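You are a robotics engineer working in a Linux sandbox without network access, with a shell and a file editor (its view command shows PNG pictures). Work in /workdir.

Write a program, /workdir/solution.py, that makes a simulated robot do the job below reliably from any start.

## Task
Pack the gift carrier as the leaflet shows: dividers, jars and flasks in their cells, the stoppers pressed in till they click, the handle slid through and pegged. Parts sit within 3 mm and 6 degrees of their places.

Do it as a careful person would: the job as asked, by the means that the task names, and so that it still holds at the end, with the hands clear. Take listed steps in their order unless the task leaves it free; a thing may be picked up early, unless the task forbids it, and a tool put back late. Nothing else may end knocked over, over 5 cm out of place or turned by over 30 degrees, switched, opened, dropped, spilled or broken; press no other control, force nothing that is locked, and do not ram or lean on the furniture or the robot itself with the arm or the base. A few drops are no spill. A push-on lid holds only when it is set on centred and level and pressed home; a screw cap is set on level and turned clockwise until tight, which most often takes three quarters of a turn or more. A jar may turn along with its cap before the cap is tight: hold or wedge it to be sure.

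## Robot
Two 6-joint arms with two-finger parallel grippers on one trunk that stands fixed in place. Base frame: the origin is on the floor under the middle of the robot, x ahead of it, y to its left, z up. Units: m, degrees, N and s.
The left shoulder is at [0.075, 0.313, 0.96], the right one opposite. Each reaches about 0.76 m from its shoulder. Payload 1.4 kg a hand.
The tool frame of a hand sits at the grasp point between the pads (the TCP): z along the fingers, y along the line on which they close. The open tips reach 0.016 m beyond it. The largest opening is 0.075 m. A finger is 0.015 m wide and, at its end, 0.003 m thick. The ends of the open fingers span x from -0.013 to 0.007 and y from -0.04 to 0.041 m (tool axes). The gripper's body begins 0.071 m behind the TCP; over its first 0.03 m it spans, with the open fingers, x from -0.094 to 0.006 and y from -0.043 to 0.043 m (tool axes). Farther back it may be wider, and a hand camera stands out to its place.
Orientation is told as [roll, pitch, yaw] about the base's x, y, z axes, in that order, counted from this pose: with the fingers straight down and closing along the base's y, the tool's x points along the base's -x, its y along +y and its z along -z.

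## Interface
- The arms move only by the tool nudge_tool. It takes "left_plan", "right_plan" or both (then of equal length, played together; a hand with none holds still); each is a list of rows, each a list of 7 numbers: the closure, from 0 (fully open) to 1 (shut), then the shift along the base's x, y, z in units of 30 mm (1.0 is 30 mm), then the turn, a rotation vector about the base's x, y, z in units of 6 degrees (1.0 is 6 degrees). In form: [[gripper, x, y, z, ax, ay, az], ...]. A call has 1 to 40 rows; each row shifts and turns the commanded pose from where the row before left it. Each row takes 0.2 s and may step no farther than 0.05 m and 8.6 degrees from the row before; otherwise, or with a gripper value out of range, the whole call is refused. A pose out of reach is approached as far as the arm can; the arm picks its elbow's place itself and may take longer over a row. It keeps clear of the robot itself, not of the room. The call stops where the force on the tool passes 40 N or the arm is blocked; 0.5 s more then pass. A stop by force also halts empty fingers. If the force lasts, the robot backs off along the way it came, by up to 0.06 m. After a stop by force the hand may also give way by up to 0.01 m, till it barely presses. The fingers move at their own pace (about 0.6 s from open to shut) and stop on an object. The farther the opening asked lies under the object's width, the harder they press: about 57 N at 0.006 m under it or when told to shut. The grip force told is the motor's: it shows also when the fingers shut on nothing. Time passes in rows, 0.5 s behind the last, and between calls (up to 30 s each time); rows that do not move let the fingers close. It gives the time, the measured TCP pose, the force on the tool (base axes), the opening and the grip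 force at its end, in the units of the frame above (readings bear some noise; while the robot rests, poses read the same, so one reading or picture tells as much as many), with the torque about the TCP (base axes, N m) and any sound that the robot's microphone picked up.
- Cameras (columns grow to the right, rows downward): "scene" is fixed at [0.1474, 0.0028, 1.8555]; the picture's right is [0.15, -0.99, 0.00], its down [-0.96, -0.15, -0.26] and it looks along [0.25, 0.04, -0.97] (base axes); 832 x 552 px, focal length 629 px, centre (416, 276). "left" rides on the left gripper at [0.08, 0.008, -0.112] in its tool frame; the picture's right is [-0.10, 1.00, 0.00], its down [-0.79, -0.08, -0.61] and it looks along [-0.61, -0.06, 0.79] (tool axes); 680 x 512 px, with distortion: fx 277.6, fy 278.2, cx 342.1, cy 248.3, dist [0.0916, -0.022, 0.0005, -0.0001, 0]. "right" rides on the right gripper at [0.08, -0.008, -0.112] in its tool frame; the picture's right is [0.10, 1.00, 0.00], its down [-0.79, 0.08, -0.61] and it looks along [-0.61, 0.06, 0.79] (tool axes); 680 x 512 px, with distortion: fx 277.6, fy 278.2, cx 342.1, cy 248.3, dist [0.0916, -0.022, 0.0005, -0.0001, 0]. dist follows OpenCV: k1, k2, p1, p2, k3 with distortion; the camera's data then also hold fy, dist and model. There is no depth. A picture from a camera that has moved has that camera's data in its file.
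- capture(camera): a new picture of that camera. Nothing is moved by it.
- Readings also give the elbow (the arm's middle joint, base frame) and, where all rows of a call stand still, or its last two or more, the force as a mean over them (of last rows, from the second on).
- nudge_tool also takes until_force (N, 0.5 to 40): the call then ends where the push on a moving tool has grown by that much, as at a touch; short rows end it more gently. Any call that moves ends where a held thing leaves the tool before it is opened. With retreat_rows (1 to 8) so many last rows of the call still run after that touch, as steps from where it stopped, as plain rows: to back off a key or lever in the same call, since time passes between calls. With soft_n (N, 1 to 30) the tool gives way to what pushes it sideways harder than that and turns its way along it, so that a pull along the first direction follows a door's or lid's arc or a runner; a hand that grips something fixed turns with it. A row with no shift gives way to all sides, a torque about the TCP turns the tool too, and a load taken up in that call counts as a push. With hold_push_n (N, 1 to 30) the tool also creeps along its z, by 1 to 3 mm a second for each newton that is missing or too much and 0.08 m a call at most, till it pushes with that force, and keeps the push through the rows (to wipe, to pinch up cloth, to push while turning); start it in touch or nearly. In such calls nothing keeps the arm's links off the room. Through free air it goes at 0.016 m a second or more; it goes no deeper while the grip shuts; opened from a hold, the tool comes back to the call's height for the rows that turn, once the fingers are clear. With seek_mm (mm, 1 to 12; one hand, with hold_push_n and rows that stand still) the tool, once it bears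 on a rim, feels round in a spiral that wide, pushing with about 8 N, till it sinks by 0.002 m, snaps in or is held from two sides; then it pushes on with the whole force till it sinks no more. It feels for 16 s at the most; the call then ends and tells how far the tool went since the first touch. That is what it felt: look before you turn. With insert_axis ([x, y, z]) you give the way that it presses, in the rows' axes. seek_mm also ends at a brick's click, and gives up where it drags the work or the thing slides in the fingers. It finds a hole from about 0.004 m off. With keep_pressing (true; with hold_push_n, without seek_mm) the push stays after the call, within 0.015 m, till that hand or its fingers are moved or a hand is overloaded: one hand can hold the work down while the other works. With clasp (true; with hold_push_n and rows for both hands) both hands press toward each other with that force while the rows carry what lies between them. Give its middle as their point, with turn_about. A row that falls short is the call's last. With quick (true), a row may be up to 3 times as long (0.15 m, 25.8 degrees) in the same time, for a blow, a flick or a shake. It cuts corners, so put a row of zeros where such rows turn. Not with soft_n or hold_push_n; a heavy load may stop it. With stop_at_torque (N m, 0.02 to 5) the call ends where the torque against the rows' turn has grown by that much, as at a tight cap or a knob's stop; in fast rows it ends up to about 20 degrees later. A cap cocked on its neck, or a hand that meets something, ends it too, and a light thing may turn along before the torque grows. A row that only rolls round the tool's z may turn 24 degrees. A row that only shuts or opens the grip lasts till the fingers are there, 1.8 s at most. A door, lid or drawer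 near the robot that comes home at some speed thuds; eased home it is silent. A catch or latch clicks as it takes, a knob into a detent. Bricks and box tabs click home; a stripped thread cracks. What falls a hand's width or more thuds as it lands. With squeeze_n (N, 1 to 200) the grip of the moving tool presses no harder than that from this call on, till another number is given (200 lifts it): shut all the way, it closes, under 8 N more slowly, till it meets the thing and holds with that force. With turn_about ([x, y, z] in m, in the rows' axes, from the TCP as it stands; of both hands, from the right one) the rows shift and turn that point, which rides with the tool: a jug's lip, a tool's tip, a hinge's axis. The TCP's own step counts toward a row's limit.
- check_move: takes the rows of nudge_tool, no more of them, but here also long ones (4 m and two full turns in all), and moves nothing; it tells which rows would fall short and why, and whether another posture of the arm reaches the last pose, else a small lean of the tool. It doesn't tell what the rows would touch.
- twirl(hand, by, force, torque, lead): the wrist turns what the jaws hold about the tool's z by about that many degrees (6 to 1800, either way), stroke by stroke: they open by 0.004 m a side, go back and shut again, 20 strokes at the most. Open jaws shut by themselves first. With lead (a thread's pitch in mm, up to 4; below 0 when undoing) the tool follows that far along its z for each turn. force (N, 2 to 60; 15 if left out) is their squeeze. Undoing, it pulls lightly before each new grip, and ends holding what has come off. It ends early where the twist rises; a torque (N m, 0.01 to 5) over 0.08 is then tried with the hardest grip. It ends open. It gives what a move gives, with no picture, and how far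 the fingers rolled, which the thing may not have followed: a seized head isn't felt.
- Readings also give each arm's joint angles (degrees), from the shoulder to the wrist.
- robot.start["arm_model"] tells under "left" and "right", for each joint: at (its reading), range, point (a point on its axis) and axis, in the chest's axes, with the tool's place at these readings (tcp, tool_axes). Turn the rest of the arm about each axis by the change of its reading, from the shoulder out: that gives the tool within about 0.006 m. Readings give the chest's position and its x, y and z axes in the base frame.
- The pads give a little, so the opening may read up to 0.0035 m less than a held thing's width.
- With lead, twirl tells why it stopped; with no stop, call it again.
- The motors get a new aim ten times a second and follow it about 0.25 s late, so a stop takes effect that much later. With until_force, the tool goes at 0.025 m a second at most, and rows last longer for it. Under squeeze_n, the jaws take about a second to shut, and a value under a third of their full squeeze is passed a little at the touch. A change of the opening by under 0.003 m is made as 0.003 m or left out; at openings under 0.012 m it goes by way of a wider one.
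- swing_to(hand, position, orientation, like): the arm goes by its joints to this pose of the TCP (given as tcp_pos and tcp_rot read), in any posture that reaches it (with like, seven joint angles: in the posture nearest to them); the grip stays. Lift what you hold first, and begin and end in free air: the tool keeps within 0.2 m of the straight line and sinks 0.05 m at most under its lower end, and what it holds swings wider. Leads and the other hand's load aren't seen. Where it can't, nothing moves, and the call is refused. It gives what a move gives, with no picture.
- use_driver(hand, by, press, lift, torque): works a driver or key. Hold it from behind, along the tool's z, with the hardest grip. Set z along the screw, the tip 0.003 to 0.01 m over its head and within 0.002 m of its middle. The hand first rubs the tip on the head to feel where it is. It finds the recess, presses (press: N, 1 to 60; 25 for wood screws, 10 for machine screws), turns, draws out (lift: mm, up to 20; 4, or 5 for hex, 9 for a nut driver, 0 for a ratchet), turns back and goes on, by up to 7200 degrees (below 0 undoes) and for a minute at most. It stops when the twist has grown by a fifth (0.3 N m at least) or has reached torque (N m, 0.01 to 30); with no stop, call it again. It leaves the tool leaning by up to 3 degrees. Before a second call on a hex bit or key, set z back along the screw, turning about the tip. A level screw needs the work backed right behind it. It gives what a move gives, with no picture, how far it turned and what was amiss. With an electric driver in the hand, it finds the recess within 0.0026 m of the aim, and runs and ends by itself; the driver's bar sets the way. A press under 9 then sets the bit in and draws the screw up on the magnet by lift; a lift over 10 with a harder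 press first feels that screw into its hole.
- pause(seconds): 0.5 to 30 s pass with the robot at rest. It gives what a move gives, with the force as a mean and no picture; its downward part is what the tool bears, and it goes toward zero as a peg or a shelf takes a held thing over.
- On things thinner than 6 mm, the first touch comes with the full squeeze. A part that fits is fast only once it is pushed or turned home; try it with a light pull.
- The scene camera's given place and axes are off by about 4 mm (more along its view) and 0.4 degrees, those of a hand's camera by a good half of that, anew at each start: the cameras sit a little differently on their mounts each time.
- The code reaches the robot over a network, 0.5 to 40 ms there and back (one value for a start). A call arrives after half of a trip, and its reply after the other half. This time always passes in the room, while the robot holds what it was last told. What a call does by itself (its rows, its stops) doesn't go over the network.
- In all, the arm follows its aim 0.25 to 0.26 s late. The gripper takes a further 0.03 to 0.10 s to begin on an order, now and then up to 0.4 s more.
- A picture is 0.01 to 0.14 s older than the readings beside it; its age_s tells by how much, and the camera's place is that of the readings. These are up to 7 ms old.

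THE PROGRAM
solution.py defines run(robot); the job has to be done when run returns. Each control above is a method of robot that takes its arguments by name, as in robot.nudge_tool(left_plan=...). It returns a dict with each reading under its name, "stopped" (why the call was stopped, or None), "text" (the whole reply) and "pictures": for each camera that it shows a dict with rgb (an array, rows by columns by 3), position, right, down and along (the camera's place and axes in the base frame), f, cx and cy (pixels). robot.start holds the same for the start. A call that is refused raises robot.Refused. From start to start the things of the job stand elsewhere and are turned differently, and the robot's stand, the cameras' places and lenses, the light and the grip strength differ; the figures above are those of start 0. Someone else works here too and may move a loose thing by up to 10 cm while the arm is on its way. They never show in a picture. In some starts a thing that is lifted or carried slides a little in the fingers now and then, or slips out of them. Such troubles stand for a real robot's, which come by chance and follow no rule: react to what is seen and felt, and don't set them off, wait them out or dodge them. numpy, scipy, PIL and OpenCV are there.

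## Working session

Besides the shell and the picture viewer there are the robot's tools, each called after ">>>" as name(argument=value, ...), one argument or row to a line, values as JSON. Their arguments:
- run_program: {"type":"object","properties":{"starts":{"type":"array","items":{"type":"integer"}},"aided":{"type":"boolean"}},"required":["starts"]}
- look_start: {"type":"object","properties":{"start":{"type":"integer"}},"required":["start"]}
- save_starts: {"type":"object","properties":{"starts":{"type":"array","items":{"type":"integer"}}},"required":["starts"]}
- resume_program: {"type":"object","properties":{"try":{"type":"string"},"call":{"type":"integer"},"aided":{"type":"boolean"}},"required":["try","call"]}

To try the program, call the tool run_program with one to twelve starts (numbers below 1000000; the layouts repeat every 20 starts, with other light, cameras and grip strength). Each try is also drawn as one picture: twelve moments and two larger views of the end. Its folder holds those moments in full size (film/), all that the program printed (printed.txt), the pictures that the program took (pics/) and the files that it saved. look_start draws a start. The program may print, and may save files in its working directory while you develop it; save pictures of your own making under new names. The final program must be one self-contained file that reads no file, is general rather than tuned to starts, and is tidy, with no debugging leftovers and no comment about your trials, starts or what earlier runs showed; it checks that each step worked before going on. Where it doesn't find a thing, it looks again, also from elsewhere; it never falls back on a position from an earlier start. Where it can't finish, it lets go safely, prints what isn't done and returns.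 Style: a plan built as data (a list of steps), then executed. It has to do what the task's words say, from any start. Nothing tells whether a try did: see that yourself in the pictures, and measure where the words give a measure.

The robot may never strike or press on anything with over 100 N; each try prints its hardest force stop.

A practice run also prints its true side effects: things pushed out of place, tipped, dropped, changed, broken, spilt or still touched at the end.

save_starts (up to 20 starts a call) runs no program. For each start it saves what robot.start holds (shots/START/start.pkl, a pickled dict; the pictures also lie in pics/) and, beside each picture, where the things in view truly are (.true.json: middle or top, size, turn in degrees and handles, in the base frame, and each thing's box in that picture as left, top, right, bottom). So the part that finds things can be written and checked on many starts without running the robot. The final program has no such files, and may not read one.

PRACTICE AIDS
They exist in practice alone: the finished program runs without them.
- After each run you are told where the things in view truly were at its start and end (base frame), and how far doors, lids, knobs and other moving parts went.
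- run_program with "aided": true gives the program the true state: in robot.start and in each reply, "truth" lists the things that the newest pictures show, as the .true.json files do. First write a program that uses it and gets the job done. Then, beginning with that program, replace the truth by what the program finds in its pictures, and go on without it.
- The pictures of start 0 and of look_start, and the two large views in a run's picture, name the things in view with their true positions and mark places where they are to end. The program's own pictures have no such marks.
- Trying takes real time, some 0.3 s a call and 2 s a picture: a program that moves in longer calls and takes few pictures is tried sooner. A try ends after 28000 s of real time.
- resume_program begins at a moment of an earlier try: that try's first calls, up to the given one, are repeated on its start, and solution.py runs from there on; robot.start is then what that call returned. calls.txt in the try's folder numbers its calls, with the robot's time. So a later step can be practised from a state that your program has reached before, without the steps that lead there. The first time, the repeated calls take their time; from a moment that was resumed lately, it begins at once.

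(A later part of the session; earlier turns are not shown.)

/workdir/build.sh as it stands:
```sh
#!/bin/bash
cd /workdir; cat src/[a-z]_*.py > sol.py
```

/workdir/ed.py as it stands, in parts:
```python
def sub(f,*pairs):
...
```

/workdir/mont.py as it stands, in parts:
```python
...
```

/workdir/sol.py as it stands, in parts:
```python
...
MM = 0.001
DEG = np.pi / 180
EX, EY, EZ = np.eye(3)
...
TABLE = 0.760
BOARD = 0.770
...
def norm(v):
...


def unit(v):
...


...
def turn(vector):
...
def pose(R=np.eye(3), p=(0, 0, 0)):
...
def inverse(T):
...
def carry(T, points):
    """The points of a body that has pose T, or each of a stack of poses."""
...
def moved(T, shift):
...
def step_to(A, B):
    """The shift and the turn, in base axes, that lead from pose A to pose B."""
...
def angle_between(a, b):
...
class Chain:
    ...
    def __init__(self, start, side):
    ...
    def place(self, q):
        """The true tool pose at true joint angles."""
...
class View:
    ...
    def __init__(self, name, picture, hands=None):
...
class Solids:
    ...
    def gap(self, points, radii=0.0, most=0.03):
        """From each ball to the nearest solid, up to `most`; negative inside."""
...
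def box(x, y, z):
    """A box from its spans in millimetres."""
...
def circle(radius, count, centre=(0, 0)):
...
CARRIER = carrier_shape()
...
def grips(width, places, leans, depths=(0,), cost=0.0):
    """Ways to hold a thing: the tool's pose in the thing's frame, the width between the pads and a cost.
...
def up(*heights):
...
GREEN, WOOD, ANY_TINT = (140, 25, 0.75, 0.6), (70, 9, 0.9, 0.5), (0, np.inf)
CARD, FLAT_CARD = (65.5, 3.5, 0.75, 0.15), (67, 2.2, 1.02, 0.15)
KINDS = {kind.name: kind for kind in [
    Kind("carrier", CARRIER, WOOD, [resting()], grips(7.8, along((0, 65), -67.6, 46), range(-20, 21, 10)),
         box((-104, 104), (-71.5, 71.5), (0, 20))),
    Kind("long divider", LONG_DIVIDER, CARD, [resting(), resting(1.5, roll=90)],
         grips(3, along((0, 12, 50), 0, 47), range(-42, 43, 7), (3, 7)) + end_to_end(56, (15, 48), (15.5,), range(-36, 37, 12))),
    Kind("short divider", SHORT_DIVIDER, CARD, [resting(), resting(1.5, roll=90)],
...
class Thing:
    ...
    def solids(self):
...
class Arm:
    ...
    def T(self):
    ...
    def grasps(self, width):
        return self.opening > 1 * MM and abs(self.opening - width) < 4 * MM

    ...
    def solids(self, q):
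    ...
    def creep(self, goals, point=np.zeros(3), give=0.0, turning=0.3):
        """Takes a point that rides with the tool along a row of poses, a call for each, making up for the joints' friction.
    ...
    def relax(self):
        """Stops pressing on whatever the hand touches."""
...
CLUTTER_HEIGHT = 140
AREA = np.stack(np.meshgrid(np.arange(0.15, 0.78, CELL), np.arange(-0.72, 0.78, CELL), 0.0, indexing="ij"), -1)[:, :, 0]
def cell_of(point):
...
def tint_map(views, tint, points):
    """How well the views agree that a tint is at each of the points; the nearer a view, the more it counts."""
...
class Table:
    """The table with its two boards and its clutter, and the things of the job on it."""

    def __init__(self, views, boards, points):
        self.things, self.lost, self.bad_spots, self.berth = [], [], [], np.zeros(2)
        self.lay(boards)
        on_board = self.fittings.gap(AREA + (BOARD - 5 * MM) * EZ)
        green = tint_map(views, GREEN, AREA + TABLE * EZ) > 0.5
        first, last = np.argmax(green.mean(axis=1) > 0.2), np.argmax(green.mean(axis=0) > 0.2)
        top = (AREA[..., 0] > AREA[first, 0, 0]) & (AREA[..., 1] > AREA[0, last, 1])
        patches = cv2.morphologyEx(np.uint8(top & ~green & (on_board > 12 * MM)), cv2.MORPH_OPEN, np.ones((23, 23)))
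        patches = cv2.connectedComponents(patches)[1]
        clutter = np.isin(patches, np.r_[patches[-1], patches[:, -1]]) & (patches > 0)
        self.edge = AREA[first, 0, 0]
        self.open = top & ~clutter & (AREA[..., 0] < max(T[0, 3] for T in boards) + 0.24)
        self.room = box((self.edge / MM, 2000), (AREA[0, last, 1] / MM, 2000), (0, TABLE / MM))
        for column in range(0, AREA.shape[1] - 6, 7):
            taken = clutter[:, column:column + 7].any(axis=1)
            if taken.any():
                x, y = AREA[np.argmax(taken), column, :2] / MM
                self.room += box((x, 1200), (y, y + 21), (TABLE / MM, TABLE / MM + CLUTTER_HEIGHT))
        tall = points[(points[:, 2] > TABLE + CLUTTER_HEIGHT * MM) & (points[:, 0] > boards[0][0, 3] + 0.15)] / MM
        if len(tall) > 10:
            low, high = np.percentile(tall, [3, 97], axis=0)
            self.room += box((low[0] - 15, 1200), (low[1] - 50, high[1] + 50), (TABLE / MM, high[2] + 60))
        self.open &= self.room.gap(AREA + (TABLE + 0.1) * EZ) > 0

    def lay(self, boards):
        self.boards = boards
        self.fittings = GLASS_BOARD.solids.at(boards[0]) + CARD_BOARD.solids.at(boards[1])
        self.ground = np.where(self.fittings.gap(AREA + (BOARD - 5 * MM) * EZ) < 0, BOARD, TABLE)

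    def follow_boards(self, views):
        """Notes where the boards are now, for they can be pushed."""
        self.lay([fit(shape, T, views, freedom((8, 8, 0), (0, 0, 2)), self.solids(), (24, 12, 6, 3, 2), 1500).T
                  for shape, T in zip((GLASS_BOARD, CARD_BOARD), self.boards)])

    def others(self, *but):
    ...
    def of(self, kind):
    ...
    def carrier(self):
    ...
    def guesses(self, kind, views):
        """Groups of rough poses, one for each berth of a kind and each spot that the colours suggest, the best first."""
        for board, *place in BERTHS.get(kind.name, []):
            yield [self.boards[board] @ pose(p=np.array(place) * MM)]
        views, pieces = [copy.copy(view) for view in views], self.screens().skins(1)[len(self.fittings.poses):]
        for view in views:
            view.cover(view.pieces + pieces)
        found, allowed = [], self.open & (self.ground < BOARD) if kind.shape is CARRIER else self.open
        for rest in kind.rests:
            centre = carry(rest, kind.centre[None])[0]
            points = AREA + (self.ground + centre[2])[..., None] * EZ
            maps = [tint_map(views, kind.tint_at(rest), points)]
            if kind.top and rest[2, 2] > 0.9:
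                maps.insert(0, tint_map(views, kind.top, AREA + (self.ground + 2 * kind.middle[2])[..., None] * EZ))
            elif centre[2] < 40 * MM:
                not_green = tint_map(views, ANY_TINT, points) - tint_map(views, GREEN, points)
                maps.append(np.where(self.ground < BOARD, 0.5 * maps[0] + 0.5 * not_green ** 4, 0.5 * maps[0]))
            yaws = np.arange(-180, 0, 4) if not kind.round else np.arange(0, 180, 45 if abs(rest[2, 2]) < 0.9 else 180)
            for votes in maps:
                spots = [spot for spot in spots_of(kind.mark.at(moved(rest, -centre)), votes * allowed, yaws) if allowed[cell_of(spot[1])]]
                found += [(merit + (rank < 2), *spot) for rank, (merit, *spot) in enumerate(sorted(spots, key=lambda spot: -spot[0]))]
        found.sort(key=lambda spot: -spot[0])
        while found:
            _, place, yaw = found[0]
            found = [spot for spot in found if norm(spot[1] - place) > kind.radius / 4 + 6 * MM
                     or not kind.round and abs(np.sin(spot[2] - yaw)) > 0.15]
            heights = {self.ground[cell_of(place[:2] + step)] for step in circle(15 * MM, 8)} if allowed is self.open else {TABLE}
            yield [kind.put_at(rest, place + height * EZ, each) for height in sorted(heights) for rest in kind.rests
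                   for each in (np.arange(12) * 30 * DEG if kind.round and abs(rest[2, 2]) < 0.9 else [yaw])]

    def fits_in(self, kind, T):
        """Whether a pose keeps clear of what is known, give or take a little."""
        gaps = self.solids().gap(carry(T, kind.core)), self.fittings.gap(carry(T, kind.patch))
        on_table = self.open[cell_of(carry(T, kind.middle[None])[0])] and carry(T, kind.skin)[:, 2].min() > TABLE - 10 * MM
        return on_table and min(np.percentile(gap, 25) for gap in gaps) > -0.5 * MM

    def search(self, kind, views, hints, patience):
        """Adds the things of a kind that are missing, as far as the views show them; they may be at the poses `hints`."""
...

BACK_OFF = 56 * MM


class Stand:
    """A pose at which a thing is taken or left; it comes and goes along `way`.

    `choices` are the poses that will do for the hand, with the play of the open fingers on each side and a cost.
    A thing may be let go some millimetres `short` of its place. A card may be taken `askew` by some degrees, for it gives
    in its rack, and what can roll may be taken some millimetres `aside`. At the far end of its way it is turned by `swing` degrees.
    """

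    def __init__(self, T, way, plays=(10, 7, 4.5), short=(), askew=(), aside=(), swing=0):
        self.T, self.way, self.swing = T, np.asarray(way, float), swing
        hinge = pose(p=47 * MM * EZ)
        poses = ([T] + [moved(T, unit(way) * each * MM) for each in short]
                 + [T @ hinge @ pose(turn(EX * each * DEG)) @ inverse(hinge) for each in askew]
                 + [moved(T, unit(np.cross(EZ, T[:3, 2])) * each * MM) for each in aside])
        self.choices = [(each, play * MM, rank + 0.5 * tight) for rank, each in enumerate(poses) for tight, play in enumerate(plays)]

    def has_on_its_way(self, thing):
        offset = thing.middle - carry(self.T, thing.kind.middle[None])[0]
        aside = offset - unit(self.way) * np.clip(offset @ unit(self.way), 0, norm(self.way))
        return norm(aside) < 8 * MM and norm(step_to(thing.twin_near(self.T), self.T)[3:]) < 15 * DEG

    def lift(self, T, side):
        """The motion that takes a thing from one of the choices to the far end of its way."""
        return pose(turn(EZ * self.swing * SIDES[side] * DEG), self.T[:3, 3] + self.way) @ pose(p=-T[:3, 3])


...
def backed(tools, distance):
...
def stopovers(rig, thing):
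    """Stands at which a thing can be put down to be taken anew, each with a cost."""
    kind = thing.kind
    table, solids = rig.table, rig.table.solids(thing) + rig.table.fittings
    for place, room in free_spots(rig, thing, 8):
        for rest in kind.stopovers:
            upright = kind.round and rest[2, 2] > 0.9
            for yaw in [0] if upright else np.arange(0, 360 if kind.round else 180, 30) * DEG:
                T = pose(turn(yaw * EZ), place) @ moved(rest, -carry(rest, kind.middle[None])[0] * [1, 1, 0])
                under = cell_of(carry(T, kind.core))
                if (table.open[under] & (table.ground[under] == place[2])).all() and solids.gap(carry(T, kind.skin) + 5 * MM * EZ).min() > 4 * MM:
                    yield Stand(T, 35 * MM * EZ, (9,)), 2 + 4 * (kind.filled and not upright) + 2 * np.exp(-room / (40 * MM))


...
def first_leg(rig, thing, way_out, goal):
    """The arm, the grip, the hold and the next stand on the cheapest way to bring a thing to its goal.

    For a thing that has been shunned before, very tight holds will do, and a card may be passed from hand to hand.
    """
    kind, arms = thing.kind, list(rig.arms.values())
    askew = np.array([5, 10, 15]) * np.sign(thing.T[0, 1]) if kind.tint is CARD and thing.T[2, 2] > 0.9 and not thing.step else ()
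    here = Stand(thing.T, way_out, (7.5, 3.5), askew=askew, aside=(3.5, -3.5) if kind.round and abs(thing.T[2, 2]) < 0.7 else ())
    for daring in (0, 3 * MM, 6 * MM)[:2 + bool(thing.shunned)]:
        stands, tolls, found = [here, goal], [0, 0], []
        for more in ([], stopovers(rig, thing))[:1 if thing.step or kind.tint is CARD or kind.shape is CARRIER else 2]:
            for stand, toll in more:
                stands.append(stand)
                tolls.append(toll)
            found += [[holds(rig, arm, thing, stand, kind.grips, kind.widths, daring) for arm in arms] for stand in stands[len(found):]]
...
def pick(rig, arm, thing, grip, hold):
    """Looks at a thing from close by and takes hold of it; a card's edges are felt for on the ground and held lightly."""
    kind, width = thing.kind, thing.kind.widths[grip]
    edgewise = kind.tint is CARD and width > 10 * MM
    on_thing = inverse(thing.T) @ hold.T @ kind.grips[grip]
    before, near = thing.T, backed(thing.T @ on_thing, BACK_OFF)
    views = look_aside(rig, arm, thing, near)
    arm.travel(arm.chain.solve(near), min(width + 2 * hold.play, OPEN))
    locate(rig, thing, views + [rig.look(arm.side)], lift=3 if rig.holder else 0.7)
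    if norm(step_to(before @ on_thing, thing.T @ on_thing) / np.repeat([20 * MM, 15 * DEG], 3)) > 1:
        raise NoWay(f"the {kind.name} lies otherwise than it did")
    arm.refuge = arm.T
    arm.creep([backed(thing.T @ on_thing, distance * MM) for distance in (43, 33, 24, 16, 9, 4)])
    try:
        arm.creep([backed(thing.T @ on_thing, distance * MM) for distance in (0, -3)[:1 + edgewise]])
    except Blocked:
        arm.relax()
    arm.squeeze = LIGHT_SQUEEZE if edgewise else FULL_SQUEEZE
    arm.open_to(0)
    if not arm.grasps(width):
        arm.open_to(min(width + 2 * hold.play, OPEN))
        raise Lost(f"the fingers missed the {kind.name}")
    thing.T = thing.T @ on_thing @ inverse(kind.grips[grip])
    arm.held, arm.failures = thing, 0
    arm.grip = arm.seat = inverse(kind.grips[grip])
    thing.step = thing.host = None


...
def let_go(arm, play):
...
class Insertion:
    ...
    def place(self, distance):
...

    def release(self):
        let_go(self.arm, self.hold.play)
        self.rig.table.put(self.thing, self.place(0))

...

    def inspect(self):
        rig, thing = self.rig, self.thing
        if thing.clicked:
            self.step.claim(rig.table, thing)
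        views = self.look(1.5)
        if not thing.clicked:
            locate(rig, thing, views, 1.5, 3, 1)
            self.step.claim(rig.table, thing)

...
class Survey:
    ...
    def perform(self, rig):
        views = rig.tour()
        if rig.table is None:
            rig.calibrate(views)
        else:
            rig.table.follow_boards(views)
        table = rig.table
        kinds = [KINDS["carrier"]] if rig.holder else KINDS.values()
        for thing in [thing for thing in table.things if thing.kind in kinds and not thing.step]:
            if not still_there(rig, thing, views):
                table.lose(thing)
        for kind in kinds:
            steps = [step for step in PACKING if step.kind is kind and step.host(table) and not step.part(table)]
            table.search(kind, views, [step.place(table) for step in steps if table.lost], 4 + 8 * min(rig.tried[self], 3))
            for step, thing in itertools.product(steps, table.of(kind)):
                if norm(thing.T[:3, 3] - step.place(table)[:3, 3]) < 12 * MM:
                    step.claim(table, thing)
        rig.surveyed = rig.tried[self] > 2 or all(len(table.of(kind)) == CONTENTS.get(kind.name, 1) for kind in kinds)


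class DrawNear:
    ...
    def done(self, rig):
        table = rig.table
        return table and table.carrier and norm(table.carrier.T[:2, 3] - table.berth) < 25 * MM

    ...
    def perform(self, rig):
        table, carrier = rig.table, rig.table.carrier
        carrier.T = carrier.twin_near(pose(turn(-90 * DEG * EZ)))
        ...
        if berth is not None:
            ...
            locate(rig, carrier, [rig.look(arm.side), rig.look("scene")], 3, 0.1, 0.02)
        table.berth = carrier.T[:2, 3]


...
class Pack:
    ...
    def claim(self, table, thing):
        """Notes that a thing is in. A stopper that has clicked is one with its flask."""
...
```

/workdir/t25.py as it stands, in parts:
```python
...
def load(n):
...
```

View /workdir/runs/059_start132/film.png

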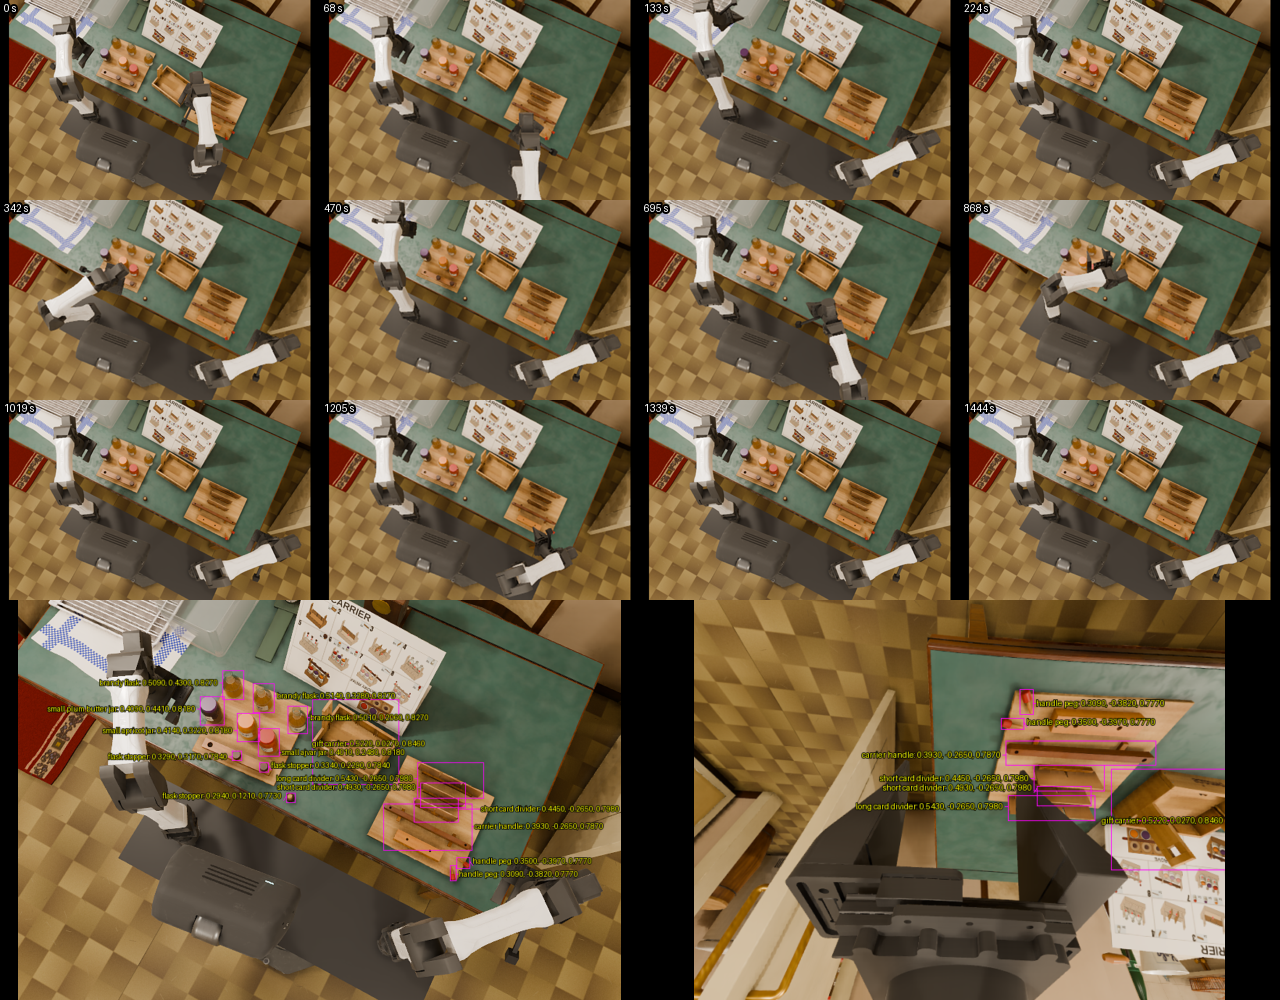

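```bash
cd /workdir; cat > t95.py <<'E'
import sys,pickle,harness,sol
from sol import *
from mont import mont
rig,V=pickle.load(open(sys.argv[1],'rb')); tb=rig.table
g=tint_map(V,GREEN,AREA+TABLE*EZ)
im=np.dstack([tb.open*200,g*255,(tb.room.gap(AREA+(TABLE+.1)*EZ)<0)*200]).astype(np.uint8)[::-1,::-1]
cv2.imwrite('v/x.jpg',cv2.resize(im,None,fx=2.5,fy=2.5,interpolation=0)[...,::-1])
print(tb.open[cell_of(np.array([.522,.027,0]))], tb.room.poses[-1,:3,3]-tb.room.halves[-1],tb.room.poses[-1,:3,3]+tb.room.halves[-1])
E
OMP_NUM_THREADS=1 python t95.py runs/059_start132/tour99.pkl
```

```text
False [ 0.68 -0.11  0.76] [1.2  0.29 1.07]
```

View /workdir/v/x.jpg

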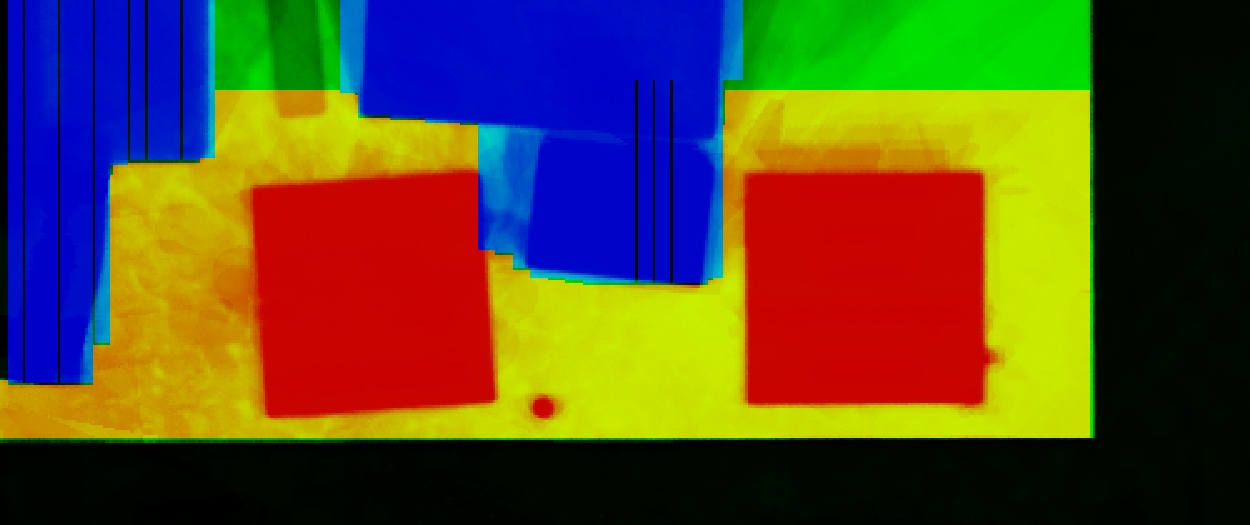

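```bash
cd /workdir; cat t21.py; cat ed.py; ls logs 2>/dev/null | head -30; grep -n "CARRIER\b" src/e_parts.py; grep -n "class Kind" -A62 src/e_parts.py; grep -n "class Thing" -A45 src/e_parts.py
```

```text
from dev import *
import sys, sol
ob=sol.best_of; LOG=[]
def bo(*a):
    m=ob(*a); LOG.append(m); return m
sol.best_of=bo
for n in map(int,sys.argv[1:]):
    rig,V,X=calibrated(n,'cal'); B=X['boards']; t0=time.time(); tr=truth(n); [v.cache.pop("tones",0) for v in V]
    tb=Table(V,B,X['pts']); out=[]
    for name,kind in KINDS.items():
        LOG.clear(); tb.search(kind,V,[],12); want=CONTENTS.get(name,1)
        if len(tb.of(kind))<want or len(LOG)>want+len(BERTHS.get(name,[]))+1: out.append(name[:4]+('!! ' if len(tb.of(kind))<want else ' ')+' '.join('%.2f'%m.score for m in LOG if m.score>.42)+' (%d)'%len(LOG))
    P=np.array([t.middle for t in tb.things]); Q=np.array([min((u['centre'] for u in tr if kname(u)==t.kind.name),key=lambda c:norm(c-t.middle)) for t in tb.things])
    ok=norm(P-Q)<.04; R=Rotation.align_vectors((Q[ok]-Q[ok].mean(0))*[1,1,0],(P[ok]-P[ok].mean(0))*[1,1,0])[0].as_matrix(); E=((P-P[ok].mean(0)*[1,1,0])@R.T+Q[ok].mean(0)*[1,1,0]-Q)*1000
    print(n,'%.0fs'%(time.time()-t0),'mean z %.1f sd'%E[:,2].mean(),E.std(0).round(1),[(t.kind.name,e.round(1).tolist()) for t,e in zip(tb.things,E) if norm(e)>4],' | '.join(out),flush=True)

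def sub(f,*pairs):
    f='/workdir/'+(f if '.' in f else __import__('glob').glob('/workdir/src/'+f+'_*.py')[0][9:]); s=open(f).read()
    for a,b in zip(pairs[::2],pairs[1::2]):
        if isinstance(a,tuple): a=s[s.index(a[0]):s.index(a[1],s.index(a[0])) if a[1] else None]
        assert s.count(a)==1,(f,a,s.count(a)); s=s.replace(a,b)
    open(f,'w').write(s)
36:CARRIER = carrier_shape()
140:    Kind("carrier", CARRIER, WOOD, [resting()], grips(7.8, along((0, 65), -67.6, 46), range(-20, 21, 10)),
82:class Kind:
83-    """A sort of thing, with its poses at rest and the ways to hold it.
84-
85-    `mark` is the part of it that has the colour `tint`: a hue in degrees, then a lightness and perhaps a saturation in
86-    relation to the boards, each followed by its spread. The tint of its `top` may help to spot it.
87-    A match of its outline is beyond doubt from the score `sure` on.
88-    """
89-
90-    def __init__(self, name, shape, tint, rests, holds, mark=None, sure=0.58, filled=False, top=None):
91-        self.name, self.shape, self.tint, self.rests, self.filled = name, shape, tint, rests, filled
92-        self.mark, self.sure, self.top = mark or shape.solids, sure, top
93-        self.patch = Solids(self.mark.poses, 0.7 * self.mark.halves, self.mark.round).skins(6 * MM)[0]
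94-        self.round = bool(shape.solids.round.all())
95-        self.skin = np.concatenate(shape.solids.skins(9 * MM))
96-        self.middle = (self.skin.min(axis=0) + self.skin.max(axis=0)) / 2
97-        self.radius = norm(self.skin - self.middle).max()
98-        self.centre, self.probes = self.mark.poses[0, :3, 3], self.skin[::len(self.skin) // 14]
99-        self.core = self.middle + 0.7 * (self.skin - self.middle)
100-        spins = turn(np.arange(0, 360, 12 if self.round else 180)[:, None] * EZ * DEG)
101-        if shape is HANDLE:
102-            spins = np.r_[spins, spins @ turn(np.pi * EX)]
103-        self.twins = pose(spins, self.middle - spins @ self.middle if shape is HANDLE else np.zeros(3))
104-        self.stopovers = rests[:2 if filled else 1] + [resting(12.3, 90), resting(20.8, 110)] * (shape is STOPPER)
105-        self.grips, self.widths, self.costs = (np.array(column) for column in zip(*holds))
106-
107-    def tint_at(self, T):
108-        """Card looks lighter once it has fallen over."""
109-        return FLAT_CARD if self.tint is CARD and abs(T[2, 2]) < 0.7 else self.tint
110-
111-    def put_at(self, rest, place, yaw):
112-        """The pose in one of the rests with the mark over a place on the ground."""
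113-        return pose(turn(yaw * EZ), place) @ moved(rest, -carry(rest, self.centre[None])[0] * [1, 1, 0])
114-
115-
116-def end_to_end(length, offsets=(0,), depths=(10, 12.5), leans=(0,)):
117-    """Ways to hold a low thing by its top and its underside, at some offsets along its x."""
118-    across = pose(turn(EX * 90 * DEG), EZ * length / 2 * MM)
119-    return [(across @ grip, *rest) for lean in leans
120-            for grip, *rest in grips(length, along(offsets, 0, 0), [lean], np.add(depths, abs(lean) / 10), cost=1)]
121-
122-
123-def up(*heights):
124-    return [(0, 0, height) for height in heights]
125-
126-
127-def along(places, y, z):
128-    return [(s * x, y, z) for x in places for s in ((1, -1) if x else (1,))]
129-
130-
131-def jar_kind(name, tint, mark=drum(23, 83, 96), top=None):
132-    """A jar is told by its lid, unless that looks much like the boards."""
133-    holds = (grips(46, up(90), range(-84, 85, 7), (3, 5, 7)) + grips(56, up(40, 52), range(-133, 134, 14), cost=1))
134-    return Kind(name, JAR, tint, [resting(), resting(28, 90)], holds, mark, 0.48, True, top)
135-
136-
137-GREEN, WOOD, ANY_TINT = (140, 25, 0.75, 0.6), (70, 9, 0.9, 0.5), (0, np.inf)
138-CARD, FLAT_CARD = (65.5, 3.5, 0.75, 0.15), (67, 2.2, 1.02, 0.15)
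139-KINDS = {kind.name: kind for kind in [
140-    Kind("carrier", CARRIER, WOOD, [resting()], grips(7.8, along((0, 65), -67.6, 46), range(-20, 21, 10)),
141-         box((-104, 104), (-71.5, 71.5), (0, 20))),
142-    Kind("long divider", LONG_DIVIDER, CARD, [resting(), resting(1.5, roll=90)],
143-         grips(3, along((0, 12, 50), 0, 47), range(-42, 43, 7), (3, 7)) + end_to_end(56, (15, 48), (15.5,), range(-36, 37, 12))),
144-    Kind("short divider", SHORT_DIVIDER, CARD, [resting(), resting(1.5, roll=90)],
164:class Thing:
165-    """A thing on the table. Once packed, it has the `step` that it fulfils and the `host` that it rides on."""
166-
167-    def __init__(self, kind, T):
168-        self.kind, self.shape, self.T = kind, kind.shape, T
169-        self.step = self.host = None
170-        self.clicked, self.settled, self.refits, self.shunned = False, True, 0, 0
171-        self.handicap, self.drift = np.zeros((2, len(kind.grips))), np.zeros(3)
172-
173-    @property
174-    def solids(self):
175-        return self.kind.shape.solids.at(self.T)
176-
177-    @property
178-    def opaque(self):
179-        return self.kind.shape.opaque.at(self.T)
180-
181-    @property
182-    def middle(self):
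183-        return carry(self.T, self.kind.middle[None])[0]
184-
185-    def twin_near(self, T):
186-        """Of the poses in which the thing looks the same as now, the one nearest to T."""
187-        if self.kind.round:
188-            return self.T @ pose(turn(EZ * heading(self.T[:3, :3].T @ T[:3, 0])))
189-        return min(self.T @ self.kind.twins, key=lambda twin: norm(step_to(twin, T)[3:]))
190-
191-
192-# ---------------------------------------------------------------- the hand
193-
194-OPEN = 75 * MM
195-FINGER = np.array([(16, 6, -5, 2.5), (0, 6.7, -20, 4.6), (-13, 7.4, -32, 7), (-35, 8, -53, 15.5),
196-                   (-47, 8.6, -80, 20.5), (-55, 9, -86, 24), (-72, 10, -86, 24)])
197-
198-
199-def hand_solids(side):
200-    """The hand without its fingers: plate, plug, motor, and the camera on its rod."""
201-    y = 8 * SIDES[side]
202-    return (box((-94, 10), (-43, 43), (-86, -62)) + box((-94, -72), (-20, 20), (-108, -86)) + drum(29, -200, -86, x=-44)
203-            + box((-16, 75), (y - 4, y + 4), (-127, -119)) + box((72, 98), (y - 10, y + 10), (-134, -106)))
204-
205-
206-def finger_solids(opening):
207-    return sum((box((back, front), (s * opening / 2 / MM, s * (opening / 2 / MM + thick)), (z, ahead))
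208-                for (ahead, *_), (z, front, back, thick) in zip(FINGER, FINGER[1:]) for s in (1, -1)), Solids())
209-
```

```bash
cd /workdir; python - <<'E'
from ed import sub
sub('j',
('    def __init__(self, views, boards, points):','    def lay(self, boards):'),
'''    def __init__(self, views, boards, points):
        self.things, self.lost, self.bad_spots, self.berth = [], [], [], np.eye(4)
        self.lay(boards)
        green = tint_map(views, GREEN, AREA + TABLE * EZ) > 0.5
        self.edge, self.end = AREA[np.argmax(green.mean(axis=1) > 0.2), np.argmax(green.mean(axis=0) > 0.2), :2]
        top = (AREA[..., 0] > self.edge) & (AREA[..., 1] > self.end)
        self.near = top & (AREA[..., 0] < max(T[0, 3] for T in boards) + 0.24)
        self.covered = top & ~green & (self.fittings.gap(AREA + (BOARD - 5 * MM) * EZ) > 12 * MM)
        self.tall = points[(points[:, 2] > TABLE + CLUTTER_HEIGHT * MM) & (points[:, 0] > boards[0][0, 3] + 0.15)]
        self.chart()

    def chart(self):
        """Maps the clutter: what covers the table in large patches from the far or the left side on, and what stands tall there."""
        if self.carrier:
            self.covered &= self.carrier.solids.gap(AREA + TABLE * EZ) > 20 * MM
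            self.tall = self.tall[self.carrier.solids.gap(self.tall) > 20 * MM]
        patches = cv2.connectedComponents(cv2.morphologyEx(np.uint8(self.covered), cv2.MORPH_OPEN, np.ones((23, 23))))[1]
        clutter = np.isin(patches, np.r_[patches[-1], patches[:, -1]]) & (patches > 0)
        self.room = box((self.edge / MM, 2000), (self.end / MM, 2000), (0, TABLE / MM))
        for column in range(0, AREA.shape[1] - 6, 7):
            taken = clutter[:, column:column + 7].any(axis=1)
            if taken.any():
                x, y = AREA[np.argmax(taken), column, :2] / MM
                self.room += box((x, 1200), (y, y + 21), (TABLE / MM, TABLE / MM + CLUTTER_HEIGHT))
        if len(self.tall) > 10:
            low, high = np.percentile(self.tall / MM, [3, 97], axis=0)
            self.room += box((low[0] - 15, 1200), (low[1] - 50, high[1] + 50), (TABLE / MM, high[2] + 60))
        self.open = self.near & ~clutter & (self.room.gap(AREA + (TABLE + 0.1) * EZ) > 0)

    def places_for(self, kind):
        """Where a kind may be. The carrier stands on the table itself, and is so large that it can pass for clutter."""
        return self.near & (self.ground < BOARD) if kind.shape is CARRIER else self.open

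''',
'found, allowed = [], self.open & (self.ground < BOARD) if kind.shape is CARRIER else self.open','found, allowed = [], self.places_for(kind)',
'''            heights = {self.ground[cell_of(place[:2] + step)] for step in circle(15 * MM, 8)} if allowed is self.open else {TABLE}
''','''            heights = {TABLE} if kind.shape is CARRIER else {self.ground[cell_of(place[:2] + step)] for step in circle(15 * MM, 8)}
''',
'on_table = self.open[cell_of(','on_table = self.places_for(kind)[cell_of(')
sub('n',
'''4 + 8 * min(rig.tried[self], 3))
''','''4 + 8 * min(rig.tried[self], 3))
            if kind.shape is CARRIER:
                table.chart()
''',
'norm(table.carrier.T[:2, 3] - table.berth) < 25 * MM','norm(step_to(table.carrier.T, table.berth) / np.repeat([20 * MM, 6 * DEG], 3)) < 1',
'table.berth = carrier.T[:2, 3]','table.berth = carrier.T')
sub('h','abs(self.opening - width) < 4 * MM','abs(self.opening - width) < min(4 * MM, 0.6 * width)')
sub('k',
'''BACK_OFF = 56 * MM

''','''BACK_OFF = 56 * MM


def leaning(angle):
    """The motion of a standing card that turns about its top."""
    hinge = pose(p=47 * MM * EZ)
    return hinge @ pose(turn(EX * angle)) @ inverse(hinge)

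''',
'''        hinge = pose(p=47 * MM * EZ)
        poses = ([T] + [moved(T, unit(way) * each * MM) for each in short]
                 + [T @ hinge @ pose(turn(EX * each * DEG)) @ inverse(hinge) for each in askew]
''','''        poses = ([T] + [moved(T, unit(way) * each * MM) for each in short]
                 + [T @ leaning(each * DEG * np.sign(T[0, 1]) - T[2, 1]) for each in askew]
''',
'''A card may be taken `askew` by some degrees, for it gives
    in its rack, and what can roll may be taken some millimetres `aside`. At the far end of its way it is turned by `swing` degrees.
''','''A card may be taken some degrees `askew`, with its top
    towards the robot, for it gives in its rack, and what can roll may be taken some millimetres `aside`.
    At the far end of its way a thing is turned by `swing` degrees.
''',
'askew = np.array([5, 10, 15]) * np.sign(thing.T[0, 1]) if kind.tint','askew = (5, 10, 15) if kind.tint',
'''                if (table.open[under] & (table.ground[under] == place[2])).all() and solids.gap(carry(T, kind.skin) + 5 * MM * EZ).min() > 4 * MM:
''','''                level = (table.open[under] & (table.ground[under] == place[2])).all()
                if level and solids.gap(carry(T, kind.skin) + 5 * MM * EZ).min() > 4 * MM:
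''')
sub('m',
'''    """Looks at a thing from close by and takes hold of it; a card's edges are felt for on the ground and held lightly."""
''','''    """Looks at a thing from close by and takes hold of it; a card's edges are felt for on the ground and held lightly.

    A hand that takes a card askew swerves once it straddles the card's top, so that the card's foot stays where it is.
    """
''',
('''    arm.refuge = arm.T
    arm.creep([backed(thing.T @ on_thing''','''    except Blocked:
        arm.relax()
    arm.squeeze = LIGHT'''),
'''    tool, swerve = thing.T @ on_thing, np.zeros(3)
    if kind.tint is CARD and angle_between(hold.T[:3, 2], before[:3, 2]) > 0.1 * DEG:
        tool = thing.T @ leaning(before[2, 1] - thing.T[2, 1]) @ on_thing
        swerve = (thing.T - tool @ inverse(kind.grips[grip]))[:3, 3]
    way = [backed(moved(tool, swerve * np.clip(1 - distance / 14, 0, 1)), distance * MM) for distance in (43, 33, 24, 16, 9, 4, 0, -3)]
    arm.refuge = arm.T
    arm.creep(way[:6])
    try:
        arm.creep(way[6:7 + edgewise])
''',
'thing.T = thing.T @ on_thing @ inverse(kind.grips[grip])','thing.T = way[6] @ inverse(kind.grips[grip])',
'''    def release(self):
        let_go(''','''    def release(self):
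        self.rig.surveyed = False
        let_go(''',
'''            self.step.claim(rig.table, thing)

    def centre''','''            self.step.claim(rig.table, thing)
        rig.surveyed = True

    def centre''',
'''    def inspect(self):
''','''    def inspect(self):
        """Looks where the thing has ended up. Till then any trouble calls for a survey, lest the thing be lost track of."""
''')
E
./build.sh; sed -n '/^def pick/,/^def take/p' sol.py
cat > t96.py <<'E'
import sys,pickle,harness,sol,time
from sol import *
rig,V=pickle.load(open(sys.argv[1],'rb')); [v.cache.pop("tones",0) for v in V]
tb=Table(V,rig.table.boards,np.zeros((0,3))); t0=time.time()
o=tb.open.copy(); tb.search(KINDS['carrier'],V,[],12); print(tb.carrier and tb.carrier.middle, time.time()-t0); tb.chart()
im=np.dstack([tb.open*200,o*100,(tb.room.gap(AREA+(TABLE+.1)*EZ)<0)*200]).astype(np.uint8)[::-1,::-1]
cv2.imwrite('v/x.jpg',cv2.resize(im,None,fx=2,fy=2,interpolation=0)[...,::-1])
E
OMP_NUM_THREADS=1 python t96.py runs/059_start132/tour99.pkl; ls -d cal* */cal* 2>/dev/null | head -3; grep -n "def calibrated" -A12 dev.py
```

```text
def pick(rig, arm, thing, grip, hold):
    """Looks at a thing from close by and takes hold of it; a card's edges are felt for on the ground and held lightly.

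    A hand that takes a card askew swerves once it straddles the card's top, so that the card's foot stays where it is.
    """
    kind, width = thing.kind, thing.kind.widths[grip]
    edgewise = kind.tint is CARD and width > 10 * MM
    on_thing = inverse(thing.T) @ hold.T @ kind.grips[grip]
    before, near = thing.T, backed(thing.T @ on_thing, BACK_OFF)
    views = look_aside(rig, arm, thing, near)
    arm.travel(arm.chain.solve(near), min(width + 2 * hold.play, OPEN))
    locate(rig, thing, views + [rig.look(arm.side)], lift=3 if rig.holder else 0.7)
    if norm(step_to(before @ on_thing, thing.T @ on_thing) / np.repeat([20 * MM, 15 * DEG], 3)) > 1:
        raise NoWay(f"the {kind.name} lies otherwise than it did")
    tool, swerve = thing.T @ on_thing, np.zeros(3)
    if kind.tint is CARD and angle_between(hold.T[:3, 2], before[:3, 2]) > 0.1 * DEG:
        tool = thing.T @ leaning(before[2, 1] - thing.T[2, 1]) @ on_thing
        swerve = (thing.T - tool @ inverse(kind.grips[grip]))[:3, 3]
    way = [backed(moved(tool, swerve * np.clip(1 - distance / 14, 0, 1)), distance * MM) for distance in (43, 33, 24, 16, 9, 4, 0, -3)]
    arm.refuge = arm.T
    arm.creep(way[:6])
    try:
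        arm.creep(way[6:7 + edgewise])
    except Blocked:
        arm.relax()
    arm.squeeze = LIGHT_SQUEEZE if edgewise else FULL_SQUEEZE
    arm.open_to(0)
    if not arm.grasps(width):
        arm.open_to(min(width + 2 * hold.play, OPEN))
        raise Lost(f"the fingers missed the {kind.name}")
    thing.T = way[6] @ inverse(kind.grips[grip])
    arm.held, arm.failures = thing, 0
    arm.grip = arm.seat = inverse(kind.grips[grip])
    thing.step = thing.host = None


def take(rig, thing, way_out, goal):
[0.52 0.03 0.85] 2.3875293731689453
data/cal0.pkl
data/cal1.pkl
data/cal10.pkl
114:def calibrated(n,name='cal'):
115-    rig,V,extra=pickle.load(open(f'/workdir/data/{name}{n}.pkl','rb')); unpack(V)
116-    for v in V: rig.mask(v)
117-    return rig,V,extra
118-SH={'gift':CARRIER,'long':LONG_DIVIDER,'short':SHORT_DIVIDER,'carrier handle':HANDLE,'jar':JAR,'brandy':FLASK,'stopper':STOPPER,'peg':PEG}
119-HT={'gift':172,'long':56,'short':56,'carrier handle':18,'jar':96,'brandy':115,'stopper':27,'peg':40}
120-def kname(t):
121-    n=t['name']
122-    return {'gift carrier':'carrier','long card divider':'long divider','short card divider':'short divider','carrier handle':'handle','brandy flask':'flask','flask stopper':'stopper','handle peg':'peg'}.get(n,n.replace('small ',''))
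```

View /workdir/v/x.jpg

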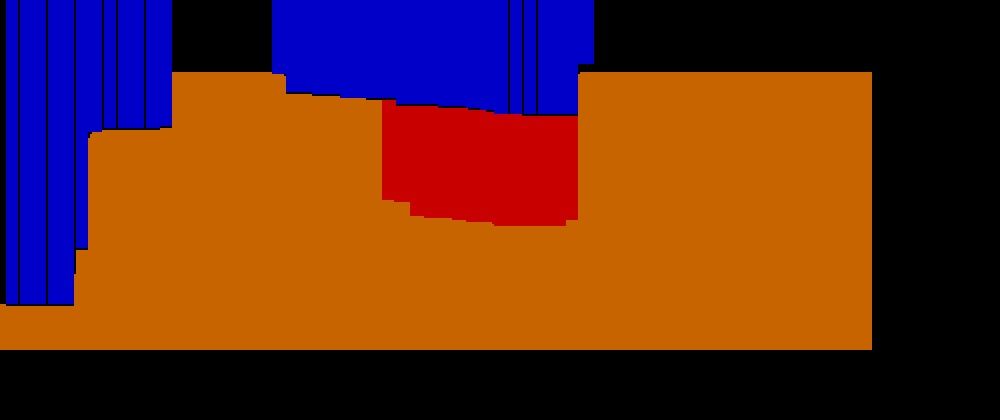

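```bash
cd /workdir && ./build.sh && wc -l sol.py && cat cfg.json && cat t21.py && ls runs | tail -5
```

```text
2489 sol.py
{"troubles":3,"until":7}
from dev import *
import sys, sol
ob=sol.best_of; LOG=[]
def bo(*a):
    m=ob(*a); LOG.append(m); return m
sol.best_of=bo
for n in map(int,sys.argv[1:]):
    rig,V,X=calibrated(n,'cal'); B=X['boards']; t0=time.time(); tr=truth(n); [v.cache.pop("tones",0) for v in V]
    tb=Table(V,B,X['pts']); out=[]
    for name,kind in KINDS.items():
        LOG.clear(); tb.search(kind,V,[],12); want=CONTENTS.get(name,1)
        if len(tb.of(kind))<want or len(LOG)>want+len(BERTHS.get(name,[]))+1: out.append(name[:4]+('!! ' if len(tb.of(kind))<want else ' ')+' '.join('%.2f'%m.score for m in LOG if m.score>.42)+' (%d)'%len(LOG))
    P=np.array([t.middle for t in tb.things]); Q=np.array([min((u['centre'] for u in tr if kname(u)==t.kind.name),key=lambda c:norm(c-t.middle)) for t in tb.things])
    ok=norm(P-Q)<.04; R=Rotation.align_vectors((Q[ok]-Q[ok].mean(0))*[1,1,0],(P[ok]-P[ok].mean(0))*[1,1,0])[0].as_matrix(); E=((P-P[ok].mean(0)*[1,1,0])@R.T+Q[ok].mean(0)*[1,1,0]-Q)*1000
    print(n,'%.0fs'%(time.time()-t0),'mean z %.1f sd'%E[:,2].mean(),E.std(0).round(1),[(t.kind.name,e.round(1).tolist()) for t,e in zip(tb.things,E) if norm(e)>4],' | '.join(out),flush=True)

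056_start138
057_start137
058_start137
059_start132
059_start137
```

```bash
cd /workdir && (OMP_NUM_THREADS=1 python t21.py 0 1 2 3 4 5 6 7 8 9 > o1.txt 2>&1 &  OMP_NUM_THREADS=1 python t21.py 10 11 12 13 14 15 16 17 18 19 > o2.txt 2>&1 ; wait) ; sleep 5; cat o1.txt o2.txt
```

```text
0 22s mean z 0.0 sd [0.3 0.7 0.3] [] 
1 22s mean z 0.2 sd [0.3 0.6 0.5] [] 
2 22s mean z 0.2 sd [0.3 0.8 0.3] [] 
3 22s mean z 0.1 sd [0.3 0.4 0.5] [] 
4 22s mean z 0.4 sd [0.4 1.1 0.4] [] 
5 21s mean z 0.3 sd [0.3 0.6 0.3] [] 
6 20s mean z 0.3 sd [0.3 0.6 0.6] [] 
7 22s mean z 0.2 sd [0.4 1.1 0.6] [] 
8 23s mean z 0.2 sd [0.3 0.3 0.6] [] 
9 22s mean z 0.2 sd [0.3 0.8 0.5] [] 
10 22s mean z 0.3 sd [0.3 0.6 0.4] [] 
11 23s mean z 0.4 sd [0.3 0.5 0.5] [] 
12 22s mean z 0.4 sd [0.4 0.8 0.5] [] 
13 21s mean z 0.3 sd [0.2 0.6 0.3] [] 
14 21s mean z 0.1 sd [0.5 0.8 0.2] [] 
15 21s mean z 0.0 sd [0.4 0.4 0.3] [] 
16 21s mean z 0.3 sd [0.2 0.8 0.4] [] 
17 23s mean z -0.0 sd [0.4 0.6 0.7] [] 
18 22s mean z 0.3 sd [0.3 0.7 0.5] [] 
19 22s mean z 0.0 sd [0.4 0.7 0.3] [] 
```

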